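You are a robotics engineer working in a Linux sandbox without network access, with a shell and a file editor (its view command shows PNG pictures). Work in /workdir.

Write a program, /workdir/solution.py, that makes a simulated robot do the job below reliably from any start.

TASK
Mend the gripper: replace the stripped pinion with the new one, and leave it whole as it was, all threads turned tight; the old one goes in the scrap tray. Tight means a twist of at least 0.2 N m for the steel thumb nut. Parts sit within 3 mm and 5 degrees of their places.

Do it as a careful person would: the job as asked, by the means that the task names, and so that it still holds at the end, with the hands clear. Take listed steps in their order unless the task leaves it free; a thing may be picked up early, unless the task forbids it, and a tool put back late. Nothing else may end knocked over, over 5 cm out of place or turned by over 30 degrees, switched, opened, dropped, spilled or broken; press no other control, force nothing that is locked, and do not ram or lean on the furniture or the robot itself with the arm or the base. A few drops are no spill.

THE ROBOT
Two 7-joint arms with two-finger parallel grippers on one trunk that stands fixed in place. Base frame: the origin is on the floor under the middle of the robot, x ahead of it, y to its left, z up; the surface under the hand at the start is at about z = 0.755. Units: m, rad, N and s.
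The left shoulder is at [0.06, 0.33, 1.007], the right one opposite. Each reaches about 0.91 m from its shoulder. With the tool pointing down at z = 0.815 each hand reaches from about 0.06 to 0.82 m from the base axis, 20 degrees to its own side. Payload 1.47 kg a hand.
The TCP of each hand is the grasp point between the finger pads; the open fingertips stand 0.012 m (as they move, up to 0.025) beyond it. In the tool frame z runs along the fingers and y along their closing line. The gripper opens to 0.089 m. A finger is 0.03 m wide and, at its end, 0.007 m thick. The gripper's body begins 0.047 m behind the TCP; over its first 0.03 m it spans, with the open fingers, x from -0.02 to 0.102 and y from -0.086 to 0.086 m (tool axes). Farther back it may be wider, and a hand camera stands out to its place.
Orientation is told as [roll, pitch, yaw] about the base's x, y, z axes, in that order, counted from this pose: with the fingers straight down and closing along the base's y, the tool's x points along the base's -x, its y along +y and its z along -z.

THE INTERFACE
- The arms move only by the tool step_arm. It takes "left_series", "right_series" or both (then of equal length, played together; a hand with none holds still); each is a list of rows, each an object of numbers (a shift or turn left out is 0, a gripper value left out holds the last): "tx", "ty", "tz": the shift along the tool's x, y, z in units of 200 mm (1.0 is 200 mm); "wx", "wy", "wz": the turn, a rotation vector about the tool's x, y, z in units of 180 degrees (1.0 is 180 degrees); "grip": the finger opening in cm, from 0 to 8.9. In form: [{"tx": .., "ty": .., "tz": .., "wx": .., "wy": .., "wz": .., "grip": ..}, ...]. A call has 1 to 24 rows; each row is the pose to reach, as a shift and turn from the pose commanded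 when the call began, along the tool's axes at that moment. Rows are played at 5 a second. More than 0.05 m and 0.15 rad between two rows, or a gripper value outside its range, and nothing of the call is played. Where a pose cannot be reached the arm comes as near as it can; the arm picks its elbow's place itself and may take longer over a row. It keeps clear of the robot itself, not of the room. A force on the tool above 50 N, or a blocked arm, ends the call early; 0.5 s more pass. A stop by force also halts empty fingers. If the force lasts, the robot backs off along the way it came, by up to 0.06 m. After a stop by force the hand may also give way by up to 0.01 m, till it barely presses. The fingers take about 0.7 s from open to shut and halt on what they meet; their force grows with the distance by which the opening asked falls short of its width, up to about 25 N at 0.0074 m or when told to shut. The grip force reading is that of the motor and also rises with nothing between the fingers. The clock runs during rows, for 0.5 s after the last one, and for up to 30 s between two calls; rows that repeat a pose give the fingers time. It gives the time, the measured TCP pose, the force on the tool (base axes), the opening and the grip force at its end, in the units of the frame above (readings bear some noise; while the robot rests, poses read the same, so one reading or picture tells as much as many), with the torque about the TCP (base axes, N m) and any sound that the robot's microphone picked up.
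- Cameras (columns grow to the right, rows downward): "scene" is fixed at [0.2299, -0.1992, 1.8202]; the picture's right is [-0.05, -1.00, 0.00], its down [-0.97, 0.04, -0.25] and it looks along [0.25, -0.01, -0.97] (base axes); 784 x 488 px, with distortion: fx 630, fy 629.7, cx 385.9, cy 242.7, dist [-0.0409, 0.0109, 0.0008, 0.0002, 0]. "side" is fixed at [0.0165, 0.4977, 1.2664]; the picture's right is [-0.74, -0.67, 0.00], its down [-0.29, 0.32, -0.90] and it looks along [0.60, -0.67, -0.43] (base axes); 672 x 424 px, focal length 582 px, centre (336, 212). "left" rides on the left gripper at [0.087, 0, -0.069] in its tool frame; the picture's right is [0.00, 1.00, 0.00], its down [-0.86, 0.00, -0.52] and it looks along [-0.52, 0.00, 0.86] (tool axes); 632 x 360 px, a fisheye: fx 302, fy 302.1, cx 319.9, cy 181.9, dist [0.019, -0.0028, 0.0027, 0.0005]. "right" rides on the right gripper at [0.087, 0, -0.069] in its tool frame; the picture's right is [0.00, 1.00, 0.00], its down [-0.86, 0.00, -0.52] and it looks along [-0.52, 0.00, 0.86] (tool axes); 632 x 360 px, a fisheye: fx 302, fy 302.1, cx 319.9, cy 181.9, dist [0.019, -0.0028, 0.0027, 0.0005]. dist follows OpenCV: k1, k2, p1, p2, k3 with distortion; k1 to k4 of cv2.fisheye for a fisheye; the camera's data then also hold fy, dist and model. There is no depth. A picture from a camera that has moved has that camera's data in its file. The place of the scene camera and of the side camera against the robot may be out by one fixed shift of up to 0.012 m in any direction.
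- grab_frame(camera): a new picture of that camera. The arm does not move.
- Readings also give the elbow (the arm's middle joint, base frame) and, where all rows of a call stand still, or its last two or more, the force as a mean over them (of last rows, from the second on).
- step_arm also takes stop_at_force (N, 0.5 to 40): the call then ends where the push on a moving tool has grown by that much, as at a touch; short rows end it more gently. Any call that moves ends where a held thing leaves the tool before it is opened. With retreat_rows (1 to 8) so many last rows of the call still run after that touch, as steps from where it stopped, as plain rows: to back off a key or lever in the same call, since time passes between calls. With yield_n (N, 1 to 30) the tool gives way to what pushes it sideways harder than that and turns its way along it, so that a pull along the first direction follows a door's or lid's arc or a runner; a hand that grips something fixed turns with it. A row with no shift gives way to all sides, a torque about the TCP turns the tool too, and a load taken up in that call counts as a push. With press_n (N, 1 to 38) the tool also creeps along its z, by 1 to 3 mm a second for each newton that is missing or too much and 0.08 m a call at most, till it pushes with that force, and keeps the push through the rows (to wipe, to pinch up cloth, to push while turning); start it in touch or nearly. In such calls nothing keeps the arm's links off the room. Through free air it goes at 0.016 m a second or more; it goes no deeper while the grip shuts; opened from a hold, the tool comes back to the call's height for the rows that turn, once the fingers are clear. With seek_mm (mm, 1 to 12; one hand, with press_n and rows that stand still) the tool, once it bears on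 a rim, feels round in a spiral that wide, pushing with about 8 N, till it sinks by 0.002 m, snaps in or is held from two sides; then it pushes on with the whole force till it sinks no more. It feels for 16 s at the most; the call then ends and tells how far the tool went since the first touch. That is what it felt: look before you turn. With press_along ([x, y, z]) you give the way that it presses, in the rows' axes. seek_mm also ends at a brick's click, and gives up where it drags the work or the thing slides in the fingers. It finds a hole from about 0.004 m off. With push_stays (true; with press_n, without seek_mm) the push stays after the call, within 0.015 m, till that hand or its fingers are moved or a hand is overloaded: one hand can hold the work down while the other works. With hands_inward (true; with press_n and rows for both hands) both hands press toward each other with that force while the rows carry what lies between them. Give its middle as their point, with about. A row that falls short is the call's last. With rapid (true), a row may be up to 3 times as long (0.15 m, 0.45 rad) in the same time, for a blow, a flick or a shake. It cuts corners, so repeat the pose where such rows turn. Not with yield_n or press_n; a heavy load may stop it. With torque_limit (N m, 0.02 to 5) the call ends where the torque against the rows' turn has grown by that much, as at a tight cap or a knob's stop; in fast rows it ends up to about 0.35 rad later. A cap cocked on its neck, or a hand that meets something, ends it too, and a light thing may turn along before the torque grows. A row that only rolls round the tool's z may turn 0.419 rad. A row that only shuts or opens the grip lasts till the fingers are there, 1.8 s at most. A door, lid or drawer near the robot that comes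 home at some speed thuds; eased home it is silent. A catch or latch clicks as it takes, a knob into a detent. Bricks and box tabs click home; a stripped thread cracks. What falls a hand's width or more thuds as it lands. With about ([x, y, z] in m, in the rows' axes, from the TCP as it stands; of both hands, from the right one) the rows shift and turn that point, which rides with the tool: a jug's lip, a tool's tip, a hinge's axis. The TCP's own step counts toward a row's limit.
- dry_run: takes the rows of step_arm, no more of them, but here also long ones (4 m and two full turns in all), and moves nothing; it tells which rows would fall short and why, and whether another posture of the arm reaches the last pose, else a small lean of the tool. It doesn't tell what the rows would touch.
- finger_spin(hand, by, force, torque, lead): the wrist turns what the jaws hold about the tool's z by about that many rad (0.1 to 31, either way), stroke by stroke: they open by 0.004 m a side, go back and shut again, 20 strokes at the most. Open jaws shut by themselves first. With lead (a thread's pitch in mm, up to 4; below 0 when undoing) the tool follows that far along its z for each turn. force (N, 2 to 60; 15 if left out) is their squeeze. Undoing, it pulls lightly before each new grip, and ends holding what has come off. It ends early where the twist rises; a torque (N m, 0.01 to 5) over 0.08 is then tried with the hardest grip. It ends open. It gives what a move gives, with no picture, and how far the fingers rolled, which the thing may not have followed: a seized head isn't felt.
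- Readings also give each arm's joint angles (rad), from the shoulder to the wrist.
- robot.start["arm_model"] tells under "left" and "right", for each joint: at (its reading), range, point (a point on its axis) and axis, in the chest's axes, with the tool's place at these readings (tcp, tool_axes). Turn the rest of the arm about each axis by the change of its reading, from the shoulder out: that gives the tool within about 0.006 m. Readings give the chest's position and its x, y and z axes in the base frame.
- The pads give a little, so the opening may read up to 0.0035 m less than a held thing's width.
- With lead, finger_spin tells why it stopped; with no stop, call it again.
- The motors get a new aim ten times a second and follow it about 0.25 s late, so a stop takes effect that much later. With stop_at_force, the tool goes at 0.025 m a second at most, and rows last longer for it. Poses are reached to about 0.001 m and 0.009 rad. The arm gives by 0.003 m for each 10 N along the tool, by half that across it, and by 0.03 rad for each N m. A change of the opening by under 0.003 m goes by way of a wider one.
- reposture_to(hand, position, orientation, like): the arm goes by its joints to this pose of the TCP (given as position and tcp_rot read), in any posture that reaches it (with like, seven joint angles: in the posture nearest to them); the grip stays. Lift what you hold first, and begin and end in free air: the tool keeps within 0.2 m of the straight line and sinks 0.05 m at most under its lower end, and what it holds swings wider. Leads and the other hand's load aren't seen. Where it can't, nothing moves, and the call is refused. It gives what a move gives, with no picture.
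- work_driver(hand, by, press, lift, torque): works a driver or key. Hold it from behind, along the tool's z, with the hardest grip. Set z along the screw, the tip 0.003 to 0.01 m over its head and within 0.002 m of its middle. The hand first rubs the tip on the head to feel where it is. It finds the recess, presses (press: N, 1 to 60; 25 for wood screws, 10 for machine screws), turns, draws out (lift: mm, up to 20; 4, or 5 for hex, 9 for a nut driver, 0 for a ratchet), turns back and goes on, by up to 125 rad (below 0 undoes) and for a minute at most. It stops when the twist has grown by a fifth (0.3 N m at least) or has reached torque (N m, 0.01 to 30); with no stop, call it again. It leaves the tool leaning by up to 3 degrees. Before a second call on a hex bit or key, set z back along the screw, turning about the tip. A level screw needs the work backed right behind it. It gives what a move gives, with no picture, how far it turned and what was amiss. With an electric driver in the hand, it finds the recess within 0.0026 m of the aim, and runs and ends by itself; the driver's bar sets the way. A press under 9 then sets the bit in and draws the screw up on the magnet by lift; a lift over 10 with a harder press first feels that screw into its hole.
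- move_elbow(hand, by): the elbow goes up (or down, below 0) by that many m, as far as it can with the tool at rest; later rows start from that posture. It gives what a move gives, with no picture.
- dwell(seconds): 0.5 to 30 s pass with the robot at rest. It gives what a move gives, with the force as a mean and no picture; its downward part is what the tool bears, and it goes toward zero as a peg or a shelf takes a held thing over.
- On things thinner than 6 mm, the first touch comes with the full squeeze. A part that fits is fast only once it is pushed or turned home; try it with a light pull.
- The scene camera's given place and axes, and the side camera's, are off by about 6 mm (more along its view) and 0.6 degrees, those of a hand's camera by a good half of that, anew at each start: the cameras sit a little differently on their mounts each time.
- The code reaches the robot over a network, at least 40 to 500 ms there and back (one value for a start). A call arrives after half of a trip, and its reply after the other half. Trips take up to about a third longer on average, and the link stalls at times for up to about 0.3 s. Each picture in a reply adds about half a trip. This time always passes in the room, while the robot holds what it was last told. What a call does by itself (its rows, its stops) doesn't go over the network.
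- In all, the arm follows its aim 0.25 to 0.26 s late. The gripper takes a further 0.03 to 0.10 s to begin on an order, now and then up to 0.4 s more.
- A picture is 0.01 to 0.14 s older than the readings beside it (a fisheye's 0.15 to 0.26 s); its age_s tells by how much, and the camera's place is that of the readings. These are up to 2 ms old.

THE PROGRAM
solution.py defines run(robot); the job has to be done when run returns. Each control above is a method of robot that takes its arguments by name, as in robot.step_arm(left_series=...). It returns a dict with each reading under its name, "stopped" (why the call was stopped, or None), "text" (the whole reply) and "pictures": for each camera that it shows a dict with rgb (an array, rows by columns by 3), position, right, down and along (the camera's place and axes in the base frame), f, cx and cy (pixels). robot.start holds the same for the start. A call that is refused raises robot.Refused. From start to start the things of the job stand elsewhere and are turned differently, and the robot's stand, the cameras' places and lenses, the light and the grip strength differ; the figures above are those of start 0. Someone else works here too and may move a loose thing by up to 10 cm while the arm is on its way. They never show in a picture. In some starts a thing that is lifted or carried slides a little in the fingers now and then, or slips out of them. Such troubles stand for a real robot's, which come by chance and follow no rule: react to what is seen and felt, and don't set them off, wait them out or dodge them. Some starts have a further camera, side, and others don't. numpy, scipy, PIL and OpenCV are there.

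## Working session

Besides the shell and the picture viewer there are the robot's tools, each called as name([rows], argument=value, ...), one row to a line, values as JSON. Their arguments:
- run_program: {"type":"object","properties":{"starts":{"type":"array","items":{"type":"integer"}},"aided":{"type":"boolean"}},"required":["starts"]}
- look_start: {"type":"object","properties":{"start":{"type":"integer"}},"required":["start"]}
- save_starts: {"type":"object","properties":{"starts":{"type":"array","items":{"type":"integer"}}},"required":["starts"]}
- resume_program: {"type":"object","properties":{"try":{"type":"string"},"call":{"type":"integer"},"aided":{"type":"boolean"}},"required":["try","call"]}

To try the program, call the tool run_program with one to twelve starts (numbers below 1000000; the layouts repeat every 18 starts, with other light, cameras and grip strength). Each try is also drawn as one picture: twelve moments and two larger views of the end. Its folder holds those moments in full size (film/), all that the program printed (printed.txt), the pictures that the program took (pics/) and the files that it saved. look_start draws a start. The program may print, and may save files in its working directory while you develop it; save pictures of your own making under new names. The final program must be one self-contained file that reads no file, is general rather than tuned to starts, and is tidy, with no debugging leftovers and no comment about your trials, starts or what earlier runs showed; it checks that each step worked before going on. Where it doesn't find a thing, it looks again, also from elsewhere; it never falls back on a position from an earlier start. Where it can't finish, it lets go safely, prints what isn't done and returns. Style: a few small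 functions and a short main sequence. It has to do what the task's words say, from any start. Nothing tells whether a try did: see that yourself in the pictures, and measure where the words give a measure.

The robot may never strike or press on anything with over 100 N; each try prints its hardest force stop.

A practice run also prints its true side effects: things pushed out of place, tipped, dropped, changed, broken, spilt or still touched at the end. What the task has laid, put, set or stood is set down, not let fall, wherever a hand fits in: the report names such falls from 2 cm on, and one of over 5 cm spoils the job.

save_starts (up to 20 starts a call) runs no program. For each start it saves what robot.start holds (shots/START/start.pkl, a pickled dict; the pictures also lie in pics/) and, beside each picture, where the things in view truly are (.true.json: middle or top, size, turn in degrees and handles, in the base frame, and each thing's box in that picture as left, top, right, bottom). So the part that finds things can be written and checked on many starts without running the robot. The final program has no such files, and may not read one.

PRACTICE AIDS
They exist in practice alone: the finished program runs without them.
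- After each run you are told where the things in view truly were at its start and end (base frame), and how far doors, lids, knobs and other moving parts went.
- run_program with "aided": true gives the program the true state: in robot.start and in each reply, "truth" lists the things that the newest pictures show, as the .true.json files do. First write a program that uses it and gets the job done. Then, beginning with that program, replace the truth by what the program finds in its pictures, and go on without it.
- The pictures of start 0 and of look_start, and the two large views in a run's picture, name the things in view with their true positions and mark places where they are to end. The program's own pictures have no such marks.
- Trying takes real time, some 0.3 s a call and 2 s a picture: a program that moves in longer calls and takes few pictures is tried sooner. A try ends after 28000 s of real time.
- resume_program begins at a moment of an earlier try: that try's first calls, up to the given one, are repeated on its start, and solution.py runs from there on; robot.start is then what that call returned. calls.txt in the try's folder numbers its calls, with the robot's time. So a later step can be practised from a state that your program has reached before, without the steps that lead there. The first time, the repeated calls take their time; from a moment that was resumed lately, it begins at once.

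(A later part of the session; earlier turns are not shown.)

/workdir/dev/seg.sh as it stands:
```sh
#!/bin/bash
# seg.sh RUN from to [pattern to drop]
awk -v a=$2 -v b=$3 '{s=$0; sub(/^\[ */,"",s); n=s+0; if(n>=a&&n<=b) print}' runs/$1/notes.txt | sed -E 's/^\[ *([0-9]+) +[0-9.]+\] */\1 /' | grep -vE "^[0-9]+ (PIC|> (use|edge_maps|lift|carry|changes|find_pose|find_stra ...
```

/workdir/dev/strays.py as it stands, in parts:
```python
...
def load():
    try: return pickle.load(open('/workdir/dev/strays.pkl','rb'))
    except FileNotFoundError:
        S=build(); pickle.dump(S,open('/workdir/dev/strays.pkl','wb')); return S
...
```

```bash
cd /workdir && W=200 dev/seg.sh 031_start5 340 400 | head -80; W=200 dev/seg.sh 031_start5 0 30 | tail -30
```

```text
343 RESULT bridge [0.138, 0.039, 0.004] (-107.0, 0)
343 > take bridge(lost [0.4197, 0.2296, 0.8531] 89)
343 > find_seated bridge(lost [0.4197, 0.2296, 0.8531] 89)
345 < find_seated False bridge(lost [0.4197, 0.2296, 0.8531] 90) TRUE off [138.3, 39.4, -98.6] yaw -107.0 tilt 0 
345 > approach_loose bridge(lost [0.4197, 0.2296, 0.8531] 90)
345 > recover bridge(lost [0.4197, 0.2296, 0.8531] 90)
361 < changes <[0.5537, 0.3236, 0.7551] yaw 0.0 s 0.84> <[0.4177, 0.2476, 0.7551] yaw 0.0 s 0.64> <[0.4157, 0.2156, 0.7551] yaw 0.0 s 0.54>  
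368 < find_pose <[0.5567, 0.2671, 0.7556] tilt 0 yaw 75 s 0.99> TRUE [1, 2, 3] tilt 0 cpu 12.2
375 < find_pose <[0.489, 0.2227, 0.7676] tilt 0 yaw 0 s 0.16> TRUE [69, 46, -9] tilt 0 cpu 13.7
382 < find_pose <[0.4677, 0.2141, 0.7916] tilt 0 yaw 55 s 0.21> TRUE [90, 55, -33] tilt 0 cpu 14.8
382 < find_stray <[0.5567, 0.2671, 0.7556] tilt 0 yaw 75 s 0.83>  cpu 41.6
384 = look <[0.5576, 0.2695, 0.7551] yaw 73.0 s 1.63>  
384 = accept True bridge(astray [0.5576, 0.2695, 0.7551] 73) TRUE off [0.4, -0.5, -0.6] yaw -107.0 tilt 0 
384 > move_stray bridge(astray [0.5576, 0.2695, 0.7551] 73) <[0.5567, 0.2671, 0.7556] tilt 0 yaw 75 s 0.83>
384 = plan_grasp [0.5572, 0.2691, 0.7947] 1.3090 0.0490  
395 TROUBLE move_stray the fingers missed the bridge
395 AGAIN bridge the fingers missed the bridge
395 > let_go bridge(lost [0.5576, 0.2695, 0.7551] 73)
398 > take bridge(lost [0.5576, 0.2695, 0.7551] 73)
398 > find_seated bridge(lost [0.5576, 0.2695, 0.7551] 73)
400 < find_seated False bridge(lost [0.5576, 0.2695, 0.7551] 90) TRUE off [0.4, -0.5, -0.6] yaw -107.0 tilt 0 
400 > approach_loose bridge(lost [0.5576, 0.2695, 0.7551] 90)
400 > recover bridge(lost [0.5576, 0.2695, 0.7551] 90)
0 > survey 
0 > find_gripper 
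4 = find_edges <[0.4158, 0.282, 0.862] yaw 0.0 s 1.25>  
4 = find_edges <[0.4155, 0.176, 0.862] yaw 0.0 s 1.13>  
20 = calibrate None mount [4.9, -0.7, 5.9, 0.5, 6.7, -1.1] origin [0.4197, 0.2296, 0.755] yaw 89.98 cpu 1.4
20 > measure_table 
23 STOP [0.4209, 0.2508, 0.8865] stopped in row 3 (left hand): the force on the tool changed by as much as was asked; the commanded pose now li
25 = calibrate None mount [4.9, -0.6, 5.8, 0.6, 6.7, -1.2] origin [0.4197, 0.2296, 0.7551] yaw 89.98 cpu 1.2
25 = find_tray True  cpu 2.4
25 > search new pinion(table [0.4197, 0.2296, 0.8151] 90)    
25 = look <[0.6621, 0.0169, 0.7551] yaw 61.1 s 0.31>  cpu 3.8
25 = look <[0.5143, 0.237, 0.7551] yaw -0.3 s 0.43>  cpu 4.4
25 = look <[0.5152, 0.2339, 0.7551] yaw 10.6 s 0.53>  cpu 4.6
25 = look <[0.6792, 0.2556, 0.7551] yaw 20.6 s 0.33>  cpu 3.5
25 = look <[0.5127, 0.2378, 0.7551] yaw 7.5 s 0.71>  cpu 3.6
25 = look <[0.4024, 0.3115, 0.7551] yaw 4.7 s 0.38>  cpu 4.2
25 = look <[0.5136, 0.2367, 0.7551] yaw 8.2 s 0.70>  cpu 4.0
25 = look <[0.4647, 0.1286, 0.7551] yaw 45.2 s 0.30>  cpu 4.2
25 = accept True new pinion(table [0.5127, 0.2378, 0.7551] 8) TRUE off [-2.7, 0.2, 3.9] yaw -94.0 tilt 16 
25 < search True  cpu 32.3
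25 > take left nut(seat [0.4197, 0.2816, 0.8621] 90)
25 > find_seated left nut(seat [0.4197, 0.2816, 0.8621] 90)
27 = find_height <[0.4199, 0.2816, 0.8623] yaw 0.0 s 1.31>  
27 < find_seated True left nut(seat [0.4197, 0.2816, 0.8621] 0) TRUE off [0.3, 0.4, -0.1] yaw -90.0 tilt 0 
27 > reach_for left nut(seat [0.4197, 0.2816, 0.8621] 0) 1.5704
```

```bash
cd /workdir && W=200 dev/seg.sh 031_start5 790 806 | head -40; grep -n "PIC" runs/031_start5/notes.txt | awk '{print $2,$3,$4,$5,$6}' | awk '$1>=790 && $1<=832' | head -30
```

```text
790 = find_edges <[0.2952, 0.1247, 0.7551] yaw 37.0 s 1.37>  
790 < take None offset [0.0005, -0.0001, 0.0377] turn -53.0 cpu 18.0
790 OUTCOME OK stripped pinion attempts 1 calls 70 tilt 0
790 > scrap stripped pinion(hand [0.2957, 0.1241, 0.7551] 37)
792 = find_tray True  
792 > set_down stripped pinion(hand [0.2957, 0.1241, 0.7551] 37) [0.3797, 0.4396, 0.7591]
793 STOP [0.3784, 0.4407, 0.7963] stopped in row 7 (left hand): the force on the tool changed by as much as was asked; the commanded pose now li
796 < set_down None stripped pinion(astray [0.3797, 0.4396, 0.7591] 90) TRUE off [-0.7, 1.4, -0.1] yaw -55.0 tilt 0 
797 = find_tray True  
797 = look <[0.3784, 0.4407, 0.7591] yaw 35.6 s 0.92>  
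797 = accept True stripped pinion(table [0.3784, 0.4407, 0.7591] 36) TRUE off [0.6, 0.3, -0.1] yaw -55.0 tilt 0 
797 > take new pinion(table [0.5127, 0.2378, 0.7551] 8)
797 > approach_loose new pinion(table [0.5127, 0.2378, 0.7551] 8)
797 > find_loose new pinion(table [0.5127, 0.2378, 0.7551] 8)
799 = look <[0.5143, 0.2439, 0.7551] yaw 81.7 s 0.98>  
799 = accept True new pinion(table [0.5143, 0.2439, 0.7551] 82) TRUE off [0.7, 0.1, -0.1] yaw -98.0 tilt 0 
799 < find_loose True  
799 > recover new pinion(astray [0.5143, 0.2439, 0.7551] 82)
805 < find_pose <[0.5143, 0.2439, 0.7671] tilt 0 yaw -6 s 0.63> TRUE [1, 0, 0] tilt 0 cpu 16.7
805 < find_stray <[0.5143, 0.2439, 0.7671] tilt 0 yaw -6 s 0.63>  cpu 16.7
791 1508.7] PIC 222 
796 1515.6] PIC 223 
798 1519.6] PIC 224 
800 1522.0] PIC 225 
802 1525.1] PIC 226 
804 1527.8] PIC 227 
806 1549.2] PIC 228 
825 1586.0] PIC 229 
827 1589.1] PIC 230 
829 1592.2] PIC 231 
831 1599.7] PIC 232 
```

```bash
cd /workdir && cat dev/calls.py; python dev/calls.py 031_start5 715 741 2>&1 | cut -c1-220 | tail -30
```

```text
import pickle,sys,numpy as np
def show(run,t0,t1,name):
    LOG,C=pickle.load(open(f'/workdir/runs/{run}/log.pkl','rb'))
    for k,(n,side,kw,t,p,rot,w,F,stop,line,elb) in enumerate(C):
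        if t0<=t<=t1:
            print(k,n[:4],t,np.round(p,4).tolist(),np.round(rot,3).tolist(),w,F,{a:b for a,b in kw.items() if a!='camera'},(stop or '')[15:60],[l[1:] for l in line if l[0]==name])
if __name__=='__main__': show(sys.argv[1],float(sys.argv[2]),float(sys.argv[3]),sys.argv[4])
Traceback (most recent call last):
  File "/workdir/dev/calls.py", line 7, in <module>
    if __name__=='__main__': show(sys.argv[1],float(sys.argv[2]),float(sys.argv[3]),sys.argv[4])
                                                                                    ~~~~~~~~^^^
IndexError: list index out of range
```

```bash
cd /workdir && ls runs | sed 's/_start.*//' | sort | uniq -c | tail -16; cat dev/events.py; for n in 025 026 027; do echo == $n; OMP_NUM_THREADS=1 python dev/events.py $n 2>&1 | cut -c1-220; done
```

```text
      3 016
     12 017
      1 018
      1 019
      1 020
      1 021
      1 022
      1 023
      1 024
     12 025
      2 026
     12 027
     12 028
     12 029
      4 030
      8 031
import pickle,sys,glob,numpy as np
from scipy.spatial.transform import Rotation as R
HOLD={'steel thumb nut':.021,'bearing bridge':.0223,'bronze sleeve':.0207,'pinion':.026,'stripped pinion':.026}
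def events(d):
    LOG,C=pickle.load(open(d+'/log.pkl','rb'))
    print('==',d)
    last={}; held=None
    for k,(n,side,kw,t,p,rot,w,F,stop,line,elb) in enumerate(C):
        cur={}
        for l in line:
            if l[0] in HOLD or l[0]=='scrap tray':
                cur.setdefault(l[0],[]).append(l)
        for name,ls in cur.items():
            for l in ls:
                c=np.array(l[1:4]); prev=last.get(name,[])
                if not prev: continue
                q=min(prev,key=lambda x:np.linalg.norm(np.array(x[0][1:4])-c)); pc=np.array(q[0][1:4]); pp=q[1]
                near=np.linalg.norm(c-p+[0,0,HOLD.get(name,0)])<0.02; pnear=np.linalg.norm(pc-pp+[0,0,HOLD.get(name,0)])<0.02
                if near and pnear and w>0.01:
                    a=R.from_euler('xyz',rot).inv().apply(c-p); b=R.from_euler('xyz',q[2]).inv().apply(pc-pp)
                    if abs(w-q[3])<0.001 and np.linalg.norm(p-pp)>0.004 and np.linalg.norm(c-pc)>0.003 and (np.linalg.norm(a-b)>0.0025 or abs((l[5] or 0)-(q[0][5] or 0))>2):
                        print(f'  {k} t{t} SLIDE {name} {np.round(1000*(a-b),1)} tilt {q[0][5]}->{l[5]} {kw}')
                elif np.linalg.norm(c-pc)>0.006 and len(prev)>=len(ls) and not near:
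                    print(f'  {k} t{t} {"DROP" if pnear else "MOVED"} {name} {pc}->{c} yaw {q[0][4]}->{l[4]} tilt {l[5]} hand {np.round(pp,3)}->{np.round(p,3)} w {w} {(stop or "")[:50]}')
        for name,ls in cur.items():
            old=[x for x in last.get(name,[])]
            new=[(l,p,rot,w) for l in ls]
            if name=='steel thumb nut' and len(new)==1 and len(old)==2:
                new.append(max(old,key=lambda x:np.linalg.norm(np.array(x[0][1:4])-np.array(new[0][0][1:4]))))
            last[name]=new
for d in sorted(glob.glob(f'/workdir/runs/{sys.argv[1]}*')):
    try: events(d)
    except FileNotFoundError: pass
== 025
== /workdir/runs/025_start54
== /workdir/runs/025_start55
  136 t307.4 DROP bearing bridge [ 0.568 -0.07   0.909]->[ 0.498 -0.454  0.759] yaw -90.0->-93.0 tilt 0 hand [ 0.568 -0.072  0.932]->[ 0.501 -0.436  0.932] w 0.0242 
  159 t336.2 SLIDE bearing bridge [-0.4  0.7 -3.3] tilt 0->0 {}
  204 t401.1 SLIDE stripped pinion [ 0.3 -0.1 -0.7] tilt 0->3 {'stop_at_force': 3}
  247 t468.9 DROP bronze sleeve [ 0.404 -0.184  0.911]->[ 0.431 -0.225  0.763] yaw -90.0->-176.0 tilt 90 hand [ 0.404 -0.186  0.932]->[ 0.57  -0.07   0.933] w 0.0121 stopped in row 6 (right hand): the held thing left
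  247 t468.9 MOVED steel thumb nut [ 0.474 -0.238  0.762]->[ 0.472 -0.261  0.762] yaw 157.0->-172.0 tilt 0 hand [ 0.404 -0.186  0.932]->[ 0.57  -0.07   0.933] w 0.0121 stopped in row 6 (right hand): the held thing left
== /workdir/runs/025_start56
  157 t339.6 DROP bronze sleeve [ 0.619 -0.019  0.87 ]->[ 0.83  -0.14   0.766] yaw -90.0->164.0 tilt 90 hand [ 0.618 -0.019  0.891]->[ 0.619 -0.021  0.933] w 0.0126 stopped in row 3 (right hand): the held thing left
== /workdir/runs/025_start57
  171 t374.9 DROP bronze sleeve [0.519 0.08  0.873]->[0.354 0.037 0.761] yaw -90.0->147.0 tilt 180 hand [0.519 0.08  0.894]->[0.519 0.08  0.933] w 0.0125 stopped in row 3 (left hand): the held thing left 
== /workdir/runs/025_start58
  133 t306.9 SLIDE bearing bridge [ 0.  -0.  -3.9] tilt 1->0 {}
  336 t642.5 SLIDE steel thumb nut [0.6 0.4 3. ] tilt 1->0 {'press_n': 10, 'seek_mm': 5}
== /workdir/runs/025_start59
== /workdir/runs/025_start60
  176 t363.6 MOVED pinion [ 0.419 -0.191  0.767]->[ 0.369 -0.197  0.767] yaw 96.0->96.0 tilt 0 hand [ 0.419 -0.191  0.933]->[ 0.418 -0.192  0.838] w 0.0329 
  235 t436.2 SLIDE bronze sleeve [-0.3 -0.4 -0.3] tilt 1->8 {'stop_at_force': 6}
  238 t448.7 SLIDE bronze sleeve [ 0.  -0.2  0.8] tilt 7->2 {'press_n': 8}
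== /workdir/runs/025_start61
== /workdir/runs/025_start62
== /workdir/runs/025_start63
== /workdir/runs/025_start64
  198 t441.3 SLIDE stripped pinion [ 0.6 -0.  -0.1] tilt 0->3 {'stop_at_force': 3}
  229 t505.8 MOVED pinion [ 0.46  -0.081  0.767]->[ 0.513 -0.084  0.767] yaw -166.0->-171.0 tilt 0 hand [ 0.458 -0.082  0.932]->[ 0.456 -0.081  0.839] w 0.033 
  230 t505.8 MOVED pinion [ 0.513 -0.084  0.767]->[ 0.547 -0.085  0.767] yaw -171.0->-172.0 tilt 0 hand [ 0.456 -0.081  0.839]->[ 0.456 -0.081  0.839] w 0.033 
  253 t544.1 DROP pinion [ 0.546 -0.087  0.908]->[ 0.52  -0.003  0.767] yaw -172.0->173.0 tilt 0 hand [ 0.546 -0.087  0.934]->[ 0.566 -0.054  0.932] w 0.0159 stopped in row 8 (left hand): the held thing left 
== /workdir/runs/025_start70
  82 t212.4 DROP steel thumb nut [0.52  0.083 0.911]->[0.267 0.535 0.764] yaw 23.0->-14.0 tilt 86 hand [0.52  0.084 0.932]->[0.588 0.144 0.931] w 0.0219 stopped in row 8 (left hand): the held thing left 
  83 t214.5 MOVED steel thumb nut [0.267 0.535 0.764]->[-0.34   0.763  0.013] yaw -14.0->-20.0 tilt 90 hand [0.588 0.144 0.931]->[0.587 0.142 0.93 ] w 0.0219 
  84 t215.8 MOVED steel thumb nut [-0.34   0.763  0.013]->[-0.599  0.858  0.013] yaw -20.0->-20.0 tilt 90 hand [0.587 0.142 0.93 ]->[0.587 0.142 0.93 ] w 0.0391 
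  85 t217.2 MOVED steel thumb nut [-0.599  0.858  0.013]->[-0.788  0.926  0.013] yaw -20.0->160.0 tilt 90 hand [0.587 0.142 0.93 ]->[0.586 0.143 0.933] w 0.0391 
  86 t219.4 MOVED steel thumb nut [-0.788  0.926  0.013]->[-0.908  0.97   0.013] yaw 160.0->-20.0 tilt 90 hand [0.586 0.143 0.933]->[0.521 0.08  0.932] w 0.0391 
== 026
== 027
== /workdir/runs/027_start65
  120 t281.0 SLIDE steel thumb nut [-0.4 -0.3  4.3] tilt 0->0 {'stop_at_force': 3}
== /workdir/runs/027_start66
  215 t465.1 DROP bronze sleeve [ 0.534 -0.291  0.762]->[ 0.573 -0.222  0.761] yaw -90.0->-88.0 tilt 0 hand [ 0.534 -0.291  0.782]->[ 0.557 -0.135  0.91 ] w 0.0145 stopped in row 10 (right hand): the held thing lef
== /workdir/runs/027_start67
  200 t434.5 MOVED bronze sleeve [ 0.6   -0.368  0.761]->[ 0.636 -0.316  0.761] yaw -90.0->-89.0 tilt 0 hand [ 0.6   -0.37   0.826]->[ 0.602 -0.369  0.798] w 0.0296 
  201 t435.6 MOVED bronze sleeve [ 0.636 -0.316  0.761]->[ 0.641 -0.309  0.761] yaw -89.0->-89.0 tilt 0 hand [ 0.602 -0.369  0.798]->[ 0.601 -0.37   0.798] w 0.0296 
== /workdir/runs/027_start68
  115 t293.6 DROP steel thumb nut [ 0.471 -0.122  0.879]->[ 0.644 -0.122  0.762] yaw 164.0->2.0 tilt 180 hand [ 0.47  -0.122  0.901]->[ 0.62  -0.12   0.837] w 0.0244 stopped in row 10 (right hand): the force on the t
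  204 t426.1 SLIDE bronze sleeve [1.2 0.3 2.6] tilt 0->0 {'stop_at_force': 3}
  252 t504.3 MOVED bronze sleeve [0.336 0.081 0.761]->[0.344 0.16  0.761] yaw -90.0->-91.0 tilt 0 hand [0.337 0.081 0.827]->[0.336 0.081 0.799] w 0.0296 
  253 t506.2 MOVED bronze sleeve [0.344 0.16  0.761]->[0.346 0.181 0.761] yaw -91.0->-91.0 tilt 0 hand [0.336 0.081 0.799]->[0.337 0.081 0.782] w 0.0296 
== /workdir/runs/027_start69
  173 t347.8 DROP bronze sleeve [0.52  0.08  0.867]->[0.505 0.088 0.833] yaw -90.0->-111.0 tilt 90 hand [0.52  0.08  0.887]->[0.558 0.179 0.908] w 0.0137 stopped in row 7 (left hand): the held thing left 
== /workdir/runs/027_start71
  67 t180.0 SLIDE steel thumb nut [ 0.9 -0.4  2.4] tilt 0->0 {'stop_at_force': 3}
== /workdir/runs/027_start73
  164 t355.6 SLIDE stripped pinion [ 0.2 -0.4  0.2] tilt 0->4 {'stop_at_force': 3}
== /workdir/runs/027_start74
  204 t419.2 MOVED stripped pinion [ 0.534 -0.363  0.767]->[ 0.509 -0.42   0.767] yaw -90.0->-90.0 tilt 0 hand [ 0.536 -0.36   0.933]->[ 0.536 -0.361  0.838] w 0.0333 
== /workdir/runs/027_start75
== /workdir/runs/027_start77
  129 t315.2 SLIDE steel thumb nut [-0.7  0.3  3.5] tilt 0->0 {'stop_at_force': 3}
  229 t481.9 SLIDE pinion [-0.3  0.3  0.3] tilt 0->3 {}
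  231 t485.6 SLIDE pinion [-0.3  0.   3.7] tilt 3->0 {'stop_at_force': 3}
  273 t545.9 SLIDE bronze sleeve [ 0.9  0.6 -3.3] tilt 0->0 {}
== /workdir/runs/027_start82
  231 t476.2 SLIDE stripped pinion [-0.4 -0.2  2. ] tilt 0->4 {'stop_at_force': 3}
  241 t499.4 MOVED pinion [ 0.445 -0.241  0.767]->[ 0.524 -0.26   0.767] yaw -167.0->-167.0 tilt 0 hand [ 0.444 -0.241  0.931]->[ 0.446 -0.239  0.818] w 0.0327 
== /workdir/runs/027_start88
  143 t310.0 SLIDE steel thumb nut [-0.2  0.1  2.5] tilt 0->0 {'stop_at_force': 3}
  253 t477.4 MOVED bearing bridge [0.668 0.121 0.759]->[0.721 0.154 0.76 ] yaw -90.0->-88.0 tilt 0 hand [0.666 0.125 0.934]->[0.667 0.124 0.826] w 0.0404 
  255 t479.4 MOVED bearing bridge [0.725 0.156 0.76 ]->[0.747 0.17  0.759] yaw -88.0->-88.0 tilt 0 hand [0.667 0.124 0.826]->[0.667 0.124 0.827] w 0.0404 
```

```bash
cd /workdir && for d in runs/031_*; do echo "== $d"; grep -E "RESULT|OUTCOME" $d/notes.txt | sed -E 's/^\[ *([0-9]+) +[0-9.]+\] */\1 /' | awk '{printf "%s%s", $0, (/RESULT/ ? "  ->  " : "\n")}' | sed -E 's/RESULT //; s/OUTCOME //' | cut -c1-170; done
```

```text
== runs/031_start0
73 left nut [-0.012, -0.185, 0.007] (27.0, 180)  ->  140 OK left nut attempts 1 calls 67 tilt 0
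147 left nut [-0.115, -0.127, 0.013] (-86.0, 90)  ->  211 OK left nut attempts 1 calls 64 tilt 0
269 right nut [-0.057, -0.098, 0.007] (164.0, 0)  ->  332 OK right nut attempts 1 calls 63 tilt 0
339 right nut [-0.15, -0.136, 0.007] (139.0, 180)  ->  401 OK right nut attempts 1 calls 62 tilt 0
423 bridge [-0.001, -0.0, 0.102] (-90.0, 0)  ->  432 OK bridge attempts 1 calls 9 tilt 0
439 bridge [-0.187, 0.032, 0.004] (-91.0, 0)  ->  491 OK bridge attempts 1 calls 52 tilt 0
532 sleeve [-0.104, -0.001, 0.006] (-93.0, 180)  ->  599 FAILED sleeve 67
621 stripped pinion [-0.147, 0.003, 0.012] (-90.0, 0)  ->  668 OK stripped pinion attempts 1 calls 47 tilt 0
696 new pinion [-0.013, -0.032, 0.08] (138.0, 47)  ->  825 FAILED new pinion 129
== runs/031_start10
88 left nut [0.017, 0.245, 0.007] (121.0, 0)  ->  124 OK left nut attempts 1 calls 36 tilt 0
131 left nut [0.021, 0.176, 0.018] (163.0, 85)  ->  322 FAILED left nut 191
390 right nut [0.015, 0.13, 0.021] (54.0, 90)  ->  593 FAILED right nut 203
613 bridge [0.026, 0.207, 0.025] (-84.0, 20)  ->  807 FAILED bridge 194
842 sleeve None None  ->  987 FAILED sleeve 145
1007 stripped pinion [0.036, 0.118, 0.014] (151.0, 119)  ->  1200 FAILED stripped pinion 193
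1225 new pinion [-0.096, -0.128, 0.012] (-154.0, 0)  ->  1262 OK new pinion attempts 1 calls 37 tilt 0
1269 new pinion [-0.082, -0.111, 0.012] (-157.0, 0)  ->  1305 OK new pinion attempts 1 calls 36 tilt 0
== runs/031_start11
77 left nut [0.045, 0.182, 0.007] (-62.0, 180)  ->  139 OK left nut attempts 1 calls 62 tilt 0
146 left nut [-0.526, 0.937, -0.748] (143.0, 180)  ->  228 FAILED left nut 82
280 right nut [-0.074, -0.071, 0.007] (52.0, 0)  ->  351 FAILED right nut 71
378 bridge [-0.162, 0.08, 0.004] (-98.0, 0)  ->  430 OK bridge attempts 1 calls 52 tilt 0
437 bridge [-0.024, 0.014, 0.074] (-88.0, 0)  ->  514 FAILED bridge 77
549 sleeve [-0.019, -0.02, 0.085] (-87.0, 0)  ->  608 OK sleeve attempts 1 calls 59 tilt 0
615 sleeve None None  ->  732 FAILED sleeve 117
764 FAILED stripped pinion 30
788 new pinion [-0.153, -0.145, 0.018] (106.0, 90)  ->  817 FAILED new pinion 29
== runs/031_start12
76 left nut [-0.026, -0.15, 0.007] (-16.0, 180)  ->  194 OK left nut attempts 1 calls 118 tilt 0
201 left nut [-0.069, -0.038, 0.007] (-54.0, 0)  ->  333 FAILED left nut 132
393 right nut [-0.069, -0.038, 0.007] (-54.0, 0)  ->  460 OK right nut attempts 1 calls 67 tilt 0
467 right nut [-0.069, -0.038, 0.007] (-54.0, 0)  ->  509 OK right nut attempts 1 calls 42 tilt 0
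530 bridge [-0.0, 0.0, 0.102] (-90.0, 0)  ->  541 OK bridge attempts 1 calls 11 tilt 0
548 bridge [-0.171, 0.066, 0.004] (-77.0, 180)  ->  603 OK bridge attempts 1 calls 55 tilt 180
646 sleeve [-0.128, -0.096, 0.006] (-93.0, 0)  ->  690 OK sleeve attempts 1 calls 44 tilt 0
697 sleeve [-0.152, -0.087, 0.006] (69.0, 0)  ->  743 OK sleeve attempts 1 calls 46 tilt 0
768 stripped pinion [-0.12, -0.404, 0.012] (-7.0, 0)  ->  811 OK stripped pinion attempts 1 calls 43 tilt 0
840 new pinion [-0.035, -0.098, 0.018] (-2.0, 90)  ->  928 OK new pinion attempts 1 calls 88 tilt 0
935 new pinion [-0.116, -0.08, 0.012] (-121.0, 0)  ->  998 OK new pinion attempts 1 calls 63 tilt 0
== runs/031_start13
75 left nut [-0.13, 0.095, 0.007] (155.0, 0)  ->  114 OK left nut attempts 1 calls 39 tilt 0
121 left nut [-0.002, 0.121, 0.007] (161.0, 0)  ->  162 OK left nut attempts 1 calls 41 tilt 1
219 right nut [-0.008, -0.211, 0.007] (-44.0, 180)  ->  282 OK right nut attempts 1 calls 63 tilt 0
289 right nut [-0.002, -0.218, 0.007] (154.0, 180)  ->  352 OK right nut attempts 1 calls 63 tilt 0
373 bridge [0.0, -0.0, 0.102] (-90.0, 0)  ->  384 OK bridge attempts 1 calls 11 tilt 1
391 bridge [-0.23, 0.005, 0.004] (-72.0, 180)  ->  445 OK bridge attempts 1 calls 54 tilt 180
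484 sleeve [-0.066, -0.141, 0.008] (-98.0, 90)  ->  568 OK sleeve attempts 1 calls 84 tilt 0
575 sleeve [-0.052, -0.109, 0.006] (176.0, 0)  ->  614 OK sleeve attempts 1 calls 39 tilt 0
640 stripped pinion [-0.12, -0.003, 0.025] (120.0, 58)  ->  697 OK stripped pinion attempts 1 calls 57 tilt 58
723 new pinion [-0.106, -0.145, 0.012] (176.0, 0)  ->  929 FAILED new pinion 206
== runs/031_start15
88 left nut [0.624, 0.355, -0.002] (177.0, 90)  ->  207 FAILED left nut 119
274 right nut [0.624, 0.355, -0.002] (177.0, 90)  ->  310 OK right nut attempts 1 calls 36 tilt 90
317 right nut [0.624, 0.355, -0.002] (177.0, 90)  ->  444 FAILED right nut 127
467 bridge [0.0, -0.0, 0.102] (-90.0, 0)  ->  476 OK bridge attempts 1 calls 9 tilt 0
483 bridge [0.0, -0.0, 0.102] (-90.0, 0)  ->  494 OK bridge attempts 1 calls 11 tilt 0
532 sleeve [0.019, 0.099, 0.006] (-133.0, 180)  ->  582 OK sleeve attempts 2 calls 50 tilt 180
589 sleeve [0.032, 0.105, 0.006] (-122.0, 180)  ->  626 OK sleeve attempts 1 calls 37 tilt 180
646 stripped pinion [0.225, 0.234, 0.012] (81.0, 0)  ->  682 OK stripped pinion attempts 1 calls 36 tilt 0
708 new pinion [-0.097, -0.144, 0.012] (-119.0, 0)  ->  747 OK new pinion attempts 1 calls 39 tilt 0
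754 new pinion [-0.46, -0.205, -0.603] (128.0, 0)  ->  785 FAILED new pinion 31
== runs/031_start3
89 left nut [0.452, -0.166, -0.742] (178.0, 90)  ->  145 FAILED left nut 56
213 right nut [-0.0, -0.052, 0.12] (24.0, 0)  ->  236 OK right nut attempts 1 calls 23 tilt 0
243 right nut None None  ->  362 FAILED right nut 119
383 bridge [0.069, 0.115, 0.01] (-90.0, 5)  ->  460 OK bridge attempts 1 calls 77 tilt 0
467 bridge [0.121, 0.147, 0.004] (91.0, 0)  ->  523 OK bridge attempts 1 calls 56 tilt 0
== runs/031_start5
82 left nut [0.11, 0.162, 0.007] (72.0, 0)  ->  121 OK left nut attempts 1 calls 39 tilt 1
128 left nut [-0.014, 0.108, 0.007] (79.0, 0)  ->  168 OK left nut attempts 1 calls 40 tilt 0
232 right nut [0.17, 0.048, 0.007] (22.0, 0)  ->  272 OK right nut attempts 1 calls 40 tilt 0
279 right nut [0.168, 0.047, 0.007] (21.0, 0)  ->  320 OK right nut attempts 1 calls 41 tilt 1
343 bridge [0.138, 0.039, 0.004] (-107.0, 0)  ->  552 FAILED bridge 209
594 sleeve [0.0, 0.0, 0.09] (-86.0, 0)  ->  613 OK sleeve attempts 1 calls 19 tilt 1
620 sleeve [0.051, 0.04, 0.016] (-91.0, 90)  ->  697 FAILED sleeve 77
720 stripped pinion [-0.153, -0.019, 0.012] (-59.0, 0)  ->  790 OK stripped pinion attempts 1 calls 70 tilt 0
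974 FAILED new pinion 177
```

View /workdir/start0/pics/000_side.png

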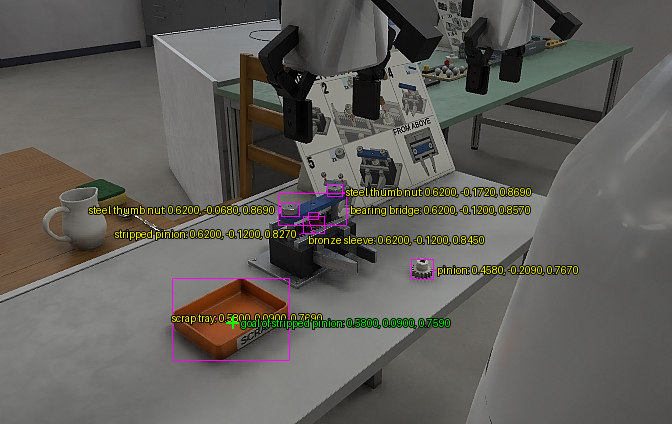

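```bash
cd /workdir && W=190 dev/seg.sh 031_start13 723 790 | head -70
```

```text
723 RESULT new pinion [-0.106, -0.145, 0.012] (176.0, 0)
723 > take new pinion(lost [0.5136, -0.2654, 0.7551] -4)
723 > find_seated new pinion(lost [0.5136, -0.2654, 0.7551] -4)
725 = find_height <[0.6186, -0.12, 0.8626] yaw 12.7 s 0.29>  cpu 1.6
725 < find_seated False new pinion(lost [0.5136, -0.2654, 0.7551] 90) TRUE off [0.4, 0.4, -0.1] yaw 176.0 tilt 0 cpu 1.6
725 > approach_loose new pinion(lost [0.5136, -0.2654, 0.7551] 90)
725 > recover new pinion(lost [0.5136, -0.2654, 0.7551] 90)
742 < changes <[0.5798, 0.022, 0.7551] yaw 0.0 s 0.23> <[0.3358, -0.56, 0.7551] yaw 0.0 s 0.23> <[0.5778, 0.16, 0.7551] yaw 0.0 s 0.20>  
749 < find_pose <[0.5753, 0.013, 0.7771] tilt 90 yaw 270 s 0.31> TRUE [-61, -278, -10] tilt 0 cpu 18.8
756 < find_pose <[0.3383, -0.564, 0.7731] tilt 90 yaw 216 s 0.25> TRUE [176, 299, -6] tilt 0 cpu 4.8
763 < find_pose <[0.5623, 0.143, 0.7771] tilt 90 yaw 270 s 0.30> TRUE [-48, -408, -10] tilt 0 cpu 19.8
763 < find_stray <[0.5753, 0.013, 0.7771] tilt 90 yaw 270 s 0.07>  cpu 44.1
763 > move_stray new pinion(astray [0.5753, 0.013, 0.7551] 90) <[0.5753, 0.013, 0.7771] tilt 90 yaw 270 s 0.07>
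763 = plan_grasp [0.5753, 0.009, 0.7967] -1.5708 0.0490  
772 TROUBLE move_stray the fingers missed the new pinion
772 AGAIN new pinion the fingers missed the new pinion
772 > let_go new pinion(lost [0.5753, 0.013, 0.7551] 90)
775 > take new pinion(lost [0.5753, 0.013, 0.7551] 90)
775 > find_seated new pinion(lost [0.5753, 0.013, 0.7551] 90)
778 = find_height <[0.6206, -0.12, 0.8275] yaw -0.1 s 0.30>  cpu 1.4
778 < find_seated False new pinion(lost [0.5753, 0.013, 0.7551] 90) TRUE off [-61.3, -278.0, -0.1] yaw 176.0 tilt 0 cpu 1.4
778 > approach_loose new pinion(lost [0.5753, 0.013, 0.7551] 90)
778 > recover new pinion(lost [0.5753, 0.013, 0.7551] 90)
```

```bash
cd /workdir && cat > dev/short.py <<'E'
import pickle,sys,glob,re,numpy as np
for d in sorted(glob.glob(f'/workdir/runs/{sys.argv[1]}*')):
    ks=[int(re.match(r'\[ *(\d+)',l).group(1)) for l in open(d+'/notes.txt') if 'fell short' in l and 'TROUBLE' in l]
    if not ks: continue
    LOG,C=pickle.load(open(d+'/log.pkl','rb')); A,_=pickle.load(open(d+'/more.pkl','rb'))
    for k in sorted(set(ks)):
        print(d[-11:],k)
        for j in range(k-3,k):
            if C[j][0]=='grab_frame': continue
            print('   ',j,C[j][0][:4],C[j][1],np.round(C[j][4],3).tolist(),np.round(C[j][5],2).tolist(),'elbow',np.round(C[j][10],2).tolist(),'q',np.round(A[j][2],2).tolist())
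        rows=list(A[k-1][0].values())[0]; print('    last row',{a:round(b,3) for a,b in rows[-1].items()},len(rows))
        print('   ',[l for l in A[k-1][1].split('\n') if not re.match(r'(left|right)_|t:|chest',l)][:4])
E
python dev/short.py 031 | cut -c1-260; python - <<'E'
import pickle
s=pickle.load(open('/workdir/shots/0/start.pkl','rb'))
for side in ('left','right'): print(side, s['arm_model'][side]['range'])
E
```

```text
031_start10 876
    874 step left [0.62, 0.03, 0.933] [0.0, 0.0, -1.58] elbow [0.23, 0.2, 1.21] q [0.77, 0.64, -0.41, 1.29, 0.25, 1.26, 1.92]
    875 step left [0.222, -0.258, 0.933] [-0.0, 0.0, -2.68] elbow [0.11, 0.15, 1.24] q [1.32, 0.51, -0.03, 1.45, 0.01, 1.19, 1.76]
    last row {'tx': -1.6, 'ty': -2.2, 'tz': -0.0, 'wx': 0.0, 'wy': -0.0, 'wz': 0.389} 15
    ['left hand out of reach, approached as far as the arm can: row 13 (row 13: the arm would meet the other arm; short by 0.015 m and 0.035 rad)', "left joints allow a turn about the tool's z of: [0.0, -0.524]"]
031_start15 115
    113 step left [0.52, 0.08, 0.932] [-0.0, 0.0, -1.58] elbow [0.17, 0.29, 1.28] q [0.27, 0.22, 0.25, 1.88, -0.06, 1.05, 2.1]
    114 step left [0.178, -0.168, 0.934] [-0.0, 0.0, -2.65] elbow [0.12, 0.24, 1.28] q [0.72, 0.21, 0.66, 1.93, -0.15, 1.05, 1.94]
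    last row {'tx': -1.41, 'ty': -1.93, 'tz': -0.0, 'wx': 0.0, 'wy': -0.0, 'wz': 0.389} 13
    ['left hand out of reach, approached as far as the arm can: row 11 (row 11: the arm would meet the other arm; short by 0.016 m and 0.035 rad)', "left joints allow a turn about the tool's z of: [0.524, -1.047]"]
031_start15 185
    183 step left [0.52, 0.081, 0.934] [0.0, 0.0, -1.57] elbow [0.15, 0.27, 1.28] q [0.7, 0.21, -0.22, 1.88, 0.05, 1.05, 2.03]
    184 step left [0.191, -0.182, 0.934] [0.0, 0.0, -2.62] elbow [0.1, 0.22, 1.28] q [1.17, 0.23, 0.16, 1.86, -0.04, 1.06, 1.88]
    last row {'tx': -1.53, 'ty': -1.93, 'tz': -0.0, 'wx': 0.0, 'wy': -0.0, 'wz': 0.389} 14
    ['left hand out of reach, approached as far as the arm can: row 12 (row 12: the arm would meet the other arm; short by 0.035 m and 0.087 rad)', "left joints allow a turn about the tool's z of: [0.0, -0.175]"]
031_start15 207
    205 step left [0.52, 0.082, 0.933] [0.0, -0.0, -1.57] elbow [0.15, 0.26, 1.28] q [0.84, 0.22, -0.38, 1.89, 0.09, 1.04, 2.0]
    206 step left [0.191, -0.182, 0.932] [0.0, 0.0, -2.61] elbow [0.09, 0.22, 1.28] q [1.33, 0.22, -0.01, 1.86, 0.0, 1.06, 1.85]
    last row {'tx': -1.55, 'ty': -1.92, 'tz': -0.0, 'wx': 0.0, 'wy': -0.0, 'wz': 0.389} 14
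    ['left hand out of reach, approached as far as the arm can: row 12 (row 12: the arm would meet the other arm; short by 0.035 m and 0.087 rad)', "left joints allow a turn about the tool's z of: [0.698, -1.222]"]
031_start15 337
    335 step left [0.519, 0.08, 0.932] [0.0, 0.0, -1.57] elbow [0.13, 0.21, 1.27] q [1.38, 0.34, -0.98, 1.88, 0.32, 1.09, 1.84]
    336 step left [0.22, -0.264, 0.929] [-0.0, 0.01, -2.55] elbow [0.06, 0.13, 1.22] q [1.7, 0.6, -0.54, 1.41, 0.3, 1.23, 1.72]
    last row {'tx': -2.14, 'ty': -1.848, 'tz': -0.0, 'wx': 0.0, 'wy': -0.0, 'wz': 0.389} 16
    ['left hand out of reach, approached as far as the arm can: row 13 (row 13: the arm would meet the other arm; short by 0.035 m and 0.07 rad)', "left joints allow a turn about the tool's z of: [0.0, -0.349]"]
031_start15 415
    413 step left [0.519, 0.079, 0.932] [-0.0, 0.0, -1.57] elbow [0.15, 0.25, 1.28] q [0.89, 0.23, -0.42, 1.88, 0.11, 1.06, 1.99]
    414 step left [0.219, -0.266, 0.932] [-0.0, 0.0, -2.56] elbow [0.11, 0.14, 1.23] q [1.35, 0.54, -0.05, 1.4, 0.02, 1.2, 1.88]
    last row {'tx': -2.14, 'ty': -1.848, 'tz': -0.0, 'wx': 0.0, 'wy': -0.0, 'wz': 0.389} 16
    ['left hand out of reach, approached as far as the arm can: row 13 (row 13: the arm would meet the other arm; short by 0.032 m and 0.07 rad)', "left joints allow a turn about the tool's z of: [0.0, -0.349]"]
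031_start15 444
    442 step left [0.521, 0.079, 0.931] [-0.0, 0.0, -1.57] elbow [0.15, 0.26, 1.28] q [0.78, 0.22, -0.31, 1.88, 0.08, 1.05, 2.01]
    443 step left [0.18, -0.169, 0.933] [0.0, 0.0, -2.65] elbow [0.09, 0.23, 1.29] q [1.19, 0.18, 0.16, 1.92, -0.04, 1.04, 1.85]
    last row {'tx': -1.42, 'ty': -1.93, 'tz': -0.0, 'wx': 0.0, 'wy': -0.0, 'wz': 0.389} 13
    ['left hand out of reach, approached as far as the arm can: row 11 (row 11: the arm would meet the other arm; short by 0.019 m and 0.052 rad)', "left joints allow a turn about the tool's z of: [0.524, -1.222]"]
031_start15 780
    777 step left [0.427, -0.092, 0.933] [-0.0, 0.0, -1.35] elbow [0.26, 0.3, 1.22] q [3.06, -0.67, -1.93, 1.68, -0.65, 1.26, 3.07]
    779 step left [0.539, 0.071, 0.933] [-0.0, -0.0, -1.68] elbow [0.26, 0.39, 1.22] q [2.61, -0.7, -1.82, 1.75, -0.7, 1.27, 2.42]
    last row {'tx': 0.672, 'ty': 0.725, 'tz': 0.0, 'wx': -0.0, 'wy': -0.0, 'wz': 0.104} 6
    ["left joints allow a turn about the tool's z of: [5.76, -0.873]"]
031_start15 785
    782 step left [0.519, 0.081, 0.933] [0.0, 0.0, -1.57] elbow [0.24, 0.4, 1.24] q [2.52, -0.63, -1.78, 1.85, -0.66, 1.23, 2.52]
    784 step left [0.408, -0.104, 1.032] [-0.0, -0.0, -1.58] elbow [0.28, 0.29, 1.2] q [3.06, -0.83, -1.59, 1.46, -0.83, 1.63, 2.96]
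    last row {'tx': -1.0, 'ty': -0.6, 'tz': -0.535, 'wx': 0.0, 'wy': -0.0, 'wz': 0.001} 8
    ['left hand out of reach, approached as far as the arm can: row 7 (row 7: joint 1 at its end (1 is at the shoulder); short by 0.022 m and 0.0 rad)', "left joints allow a turn about the tool's z of: [5.934, 0.0]"]
/031_start3 116
    114 step left [0.52, 0.08, 0.932] [-0.0, 0.0, -1.57] elbow [0.16, 0.26, 1.28] q [0.71, 0.22, -0.23, 1.88, 0.06, 1.06, 2.02]
    115 step left [0.221, -0.259, 0.932] [-0.0, -0.0, -2.54] elbow [0.12, 0.15, 1.23] q [1.21, 0.52, 0.12, 1.44, -0.06, 1.19, 1.94]
    last row {'tx': -2.141, 'ty': -1.887, 'tz': -0.0, 'wx': 0.0, 'wy': -0.0, 'wz': 0.389} 16
    ['left hand out of reach, approached as far as the arm can: row 12 (row 12: the arm would meet the other arm; short by 0.005 m and 0.017 rad)', "left joints allow a turn about the tool's z of: [0.0, -0.349]"]
/031_start3 145
    143 step left [0.521, 0.081, 0.935] [0.0, -0.0, -1.57] elbow [0.15, 0.25, 1.28] q [0.92, 0.22, -0.46, 1.88, 0.12, 1.05, 1.98]
    144 step left [0.216, -0.221, 0.939] [0.0, 0.0, -2.52] elbow [0.1, 0.18, 1.26] q [1.37, 0.36, -0.09, 1.65, 0.03, 1.12, 1.89]
    last row {'tx': -1.95, 'ty': -1.97, 'tz': -0.0, 'wx': 0.0, 'wy': -0.0, 'wz': 0.389} 15
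    ['left hand out of reach, approached as far as the arm can: row 11 (row 11: the arm would meet the other arm; short by 0.005 m and 0.017 rad)', "left joints allow a turn about the tool's z of: [1.047, -0.698]"]
/031_start3 276
    273 step left [0.233, -0.295, 0.933] [0.0, 0.0, -2.29] elbow [0.09, 0.11, 1.2] q [1.49, 0.68, -0.29, 1.2, 0.19, 1.29, 2.06]
    275 step left [0.518, -0.201, 0.935] [0.0, 0.0, -2.22] elbow [0.25, 0.11, 1.08] q [0.91, 1.15, -0.3, 0.36, 0.28, 1.65, 1.73]
    last row {'tx': 2.029, 'ty': 1.209, 'tz': 0.0, 'wx': 0.0, 'wy': 0.0, 'wz': -0.036} 13
    ['left hand out of reach, approached as far as the arm can: row 8 (row 8: the arm is stretched; short by 0.015 m and 0.0 rad)', "left joints allow a turn about the tool's z of: [4.887, -1.396]"]
/031_start3 311
    308 step left [0.235, -0.302, 0.932] [0.0, -0.0, -2.31] elbow [0.09, 0.1, 1.19] q [1.54, 0.73, -0.39, 1.14, 0.27, 1.31, 2.01]
    310 step left [0.5, -0.216, 0.932] [0.0, 0.0, -2.23] elbow [0.24, 0.1, 1.08] q [0.96, 1.14, -0.34, 0.39, 0.3, 1.63, 1.74]
    last row {'tx': 2.062, 'ty': 1.2, 'tz': 0.0, 'wx': 0.0, 'wy': 0.0, 'wz': -0.037} 13
    ['left hand out of reach, approached as far as the arm can: row 8 (row 8: the arm is stretched; short by 0.04 m and 0.017 rad)', "left joints allow a turn about the tool's z of: [4.887, -1.222]"]
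/031_start3 333
    331 step left [0.521, 0.078, 0.932] [-0.01, -0.0, -1.57] elbow [0.14, 0.24, 1.28] q [1.13, 0.28, -0.69, 1.87, 0.21, 1.07, 1.92]
    332 step left [0.218, -0.23, 0.935] [-0.0, -0.0, -2.55] elbow [0.08, 0.16, 1.25] q [1.55, 0.42, -0.31, 1.6, 0.14, 1.14, 1.8]
    last row {'tx': -1.94, 'ty': -1.87, 'tz': -0.0, 'wx': 0.0, 'wy': -0.0, 'wz': 0.389} 15
    ['left hand out of reach, approached as far as the arm can: row 12 (row 12: the arm would meet the other arm; short by 0.031 m and 0.07 rad)', "left joints allow a turn about the tool's z of: [1.222, -0.698]"]
/031_start3 362
    360 step left [0.524, 0.077, 0.931] [-0.0, 0.0, -1.58] elbow [0.13, 0.2, 1.27] q [1.38, 0.38, -0.99, 1.85, 0.36, 1.1, 1.81]
    361 step left [0.196, -0.189, 0.932] [0.0, 0.0, -2.64] elbow [0.05, 0.2, 1.28] q [1.88, 0.3, -0.63, 1.82, 0.2, 1.08, 1.68]
    last row {'tx': -1.53, 'ty': -1.86, 'tz': -0.0, 'wx': 0.0, 'wy': -0.0, 'wz': 0.389} 14
    ['left hand out of reach, approached as far as the arm can: row 12 (row 12: the arm would meet the other arm; short by 0.023 m and 0.052 rad)', "left joints allow a turn about the tool's z of: [0.698, -1.222]"]
/031_start3 528
    525 step left [0.603, 0.307, 0.782] [0.0, 0.0, -1.57] elbow [0.25, 0.44, 1.21] q [2.46, -0.69, -2.33, 1.9, -0.66, 0.85, 2.04]
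    526 step left [0.604, 0.306, 0.936] [0.0, 0.0, -1.58] elbow [0.2, 0.41, 1.26] q [2.34, -0.46, -2.13, 1.77, -0.42, 1.15, 1.9]
    527 step left [0.408, -0.102, 1.035] [0.0, 0.0, -1.57] elbow [0.27, 0.29, 1.22] q [3.06, -0.76, -1.65, 1.46, -0.76, 1.6, 2.92]
    last row {'tx': -2.14, 'ty': -1.02, 'tz': -0.535, 'wx': 0.0, 'wy': 0.0, 'wz': 0.0} 14
    ['left hand out of reach, approached as far as the arm can: row 13 (row 13: joint 1 at its end (1 is at the shoulder); short by 0.021 m and 0.0 rad)', "left joints allow a turn about the tool's z of: [5.934, 0.0]"]
/031_start5 697
    695 step left [0.42, 0.229, 0.934] [0.0, -0.0, -1.57] elbow [0.01, 0.21, 1.28] q [2.37, 0.51, -2.19, 2.42, 0.47, 1.09, 1.46]
    696 step left [0.2, 0.242, 0.934] [0.01, 0.0, -2.17] elbow [-0.2, 0.2, 1.05] q [2.78, 1.56, -2.53, 2.9, 0.62, 1.75, 0.74]
    last row {'tx': 0.176, 'ty': -3.058, 'tz': -0.0, 'wx': -0.0, 'wy': -0.0, 'wz': 0.541} 17
    ["left hand out of reach, approached as far as the arm can: row 6 (row 6: the arm would meet the robot's body; short by 0.013 m and 0.035 rad)", "left joints allow a turn about the tool's z of: [4.014, -1.047]"]
left [[-3.05433, 3.05433], [-2.02458, 2.05949], [-3.05433, 3.05433], [-0.05236, 3.15905], [-3.05433, 3.05433], [-1.65806, 3.10669], [-3.05433, 3.05433]]
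right [[-3.05433, 3.05433], [-2.02458, 2.05949], [-3.05433, 3.05433], [-0.05236, 3.15905], [-3.05433, 3.05433], [-1.65806, 3.10669], [-3.05433, 3.05433]]
```

```bash
cd /workdir && cat > dev/posture.py <<'E'
import pickle,sys,glob,numpy as np
for d in sorted(glob.glob(f'/workdir/runs/{sys.argv[1]}*')):
    LOG,C=pickle.load(open(d+'/log.pkl','rb')); A,B=pickle.load(open(d+'/more.pkl','rb'))
    side=C[40][1]; q=np.array([a[2] for a,c in zip(A,C) if c[1]==side and c[0]=='step_arm']); e=np.array([c[10] for c in C if c[1]==side and c[0]=='step_arm'])
    print(d[-11:],side,np.round(B['origin'][:2],2),'q1',q[:,0].min(),q[:,0].max(),'q2',q[:,1].min(),q[:,1].max(),'q3',q[:,2].min(),q[:,2].max(),'q7',q[:,6].min(),q[:,6].max(),'elbow z',e[:,2].min())
E
python dev/posture.py 027; python dev/posture.py 031; grep -n "new pinion" runs/031_start13/notes.txt | grep accept | cut -c1-200 | head
```

```text
027_start65 right [ 0.57 -0.12] q1 -0.222 0.733 q2 -0.318 0.93 q3 -0.281 0.642 q7 -2.693 0.209 elbow z 1.141
027_start66 right [ 0.57 -0.07] q1 -0.124 0.775 q2 -0.323 0.888 q3 -0.218 0.688 q7 -2.663 0.302 elbow z 1.1513
027_start67 right [ 0.62 -0.12] q1 -0.326 0.553 q2 -0.129 0.911 q3 0.016 0.623 q7 -2.616 0.166 elbow z 1.1472
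027_start68 right [ 0.47 -0.07] q1 -2.377 0.88 q2 -0.745 0.958 q3 -0.258 2.672 q7 -2.751 0.368 elbow z 1.1379
027_start69 left [0.52 0.08] q1 0.34 3.058 q2 -0.812 0.726 q3 -2.559 0.246 q7 0.653 3.002 elbow z 1.1914
027_start71 right [ 0.62 -0.07] q1 -0.096 0.798 q2 -0.136 0.723 q3 -0.272 0.74 q7 -2.683 0.154 elbow z 1.1953
027_start73 right [ 0.57 -0.07] q1 -0.12 0.799 q2 -0.305 0.749 q3 -0.284 0.665 q7 -2.667 0.284 elbow z 1.186
027_start74 right [ 0.62 -0.02] q1 -0.379 0.757 q2 -0.218 0.881 q3 -0.108 0.599 q7 -2.613 0.283 elbow z 1.1551
027_start75 left [0.52 0.08] q1 0.215 0.84 q2 -0.274 0.726 q3 -0.326 0.246 q7 0.719 2.77 elbow z 1.1899
027_start77 left [0.42 0.23] q1 -0.255 0.682 q2 -0.778 0.482 q3 -0.579 0.586 q7 0.195 2.803 elbow z 1.2427
027_start82 left [0.62 0.03] q1 0.232 0.988 q2 -0.051 0.798 q3 -0.387 0.122 q7 0.735 2.721 elbow z 1.1736
027_start88 left [0.52 0.03] q1 0.337 1.25 q2 -0.201 0.873 q3 -0.806 0.332 q7 -2.246 2.765 elbow z 1.1604
/031_start0 right [ 0.62 -0.12] q1 -3.026 0.702 q2 -1.19 1.199 q3 -0.246 2.464 q7 -3.063 2.417 elbow z 1.0859
031_start10 left [0.62 0.03] q1 0.222 1.597 q2 0.038 1.035 q3 -1.347 0.04 q7 -2.494 2.756 elbow z 1.114
031_start11 right [ 0.57 -0.12] q1 -2.075 0.74 q2 -0.948 1.0 q3 -0.265 2.203 q7 -3.018 0.466 elbow z 1.1275
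031_start12 right [ 0.57 -0.07] q1 -2.063 0.829 q2 -1.056 0.885 q3 -0.794 2.421 q7 -2.902 2.405 elbow z 1.1561
031_start13 right [ 0.62 -0.12] q1 -3.063 0.717 q2 -1.44 1.1 q3 -0.297 2.332 q7 -3.065 2.51 elbow z 1.0447
031_start15 left [0.52 0.08] q1 0.141 3.063 q2 -0.908 1.145 q3 -2.503 0.66 q7 0.089 3.067 elbow z 1.0993
/031_start3 left [0.52 0.08] q1 0.318 3.061 q2 -0.812 1.152 q3 -2.409 0.178 q7 -1.676 3.021 elbow z 1.0798
/031_start5 left [0.42 0.23] q1 0.019 2.775 q2 -1.115 1.56 q3 -2.698 0.372 q7 -1.658 3.061 elbow z 1.0511
39:[  26   48.8]     = accept True new pinion(table [0.5138, -0.2648, 0.7551] -3) TRUE off [0.2, -0.2, -0.1] yaw 176.0 tilt 0 
727:[ 706 1352.4]       = accept True new pinion(table [0.5137, -0.2652, 0.7551] -3) TRUE off [0.3, 0.2, -0.1] yaw 176.0 tilt 0 
732:[ 709 1355.9]     = accept True new pinion(table [0.5136, -0.2654, 0.7551] -4) TRUE off [0.4, 0.4, -0.1] yaw 176.0 tilt 0 
```

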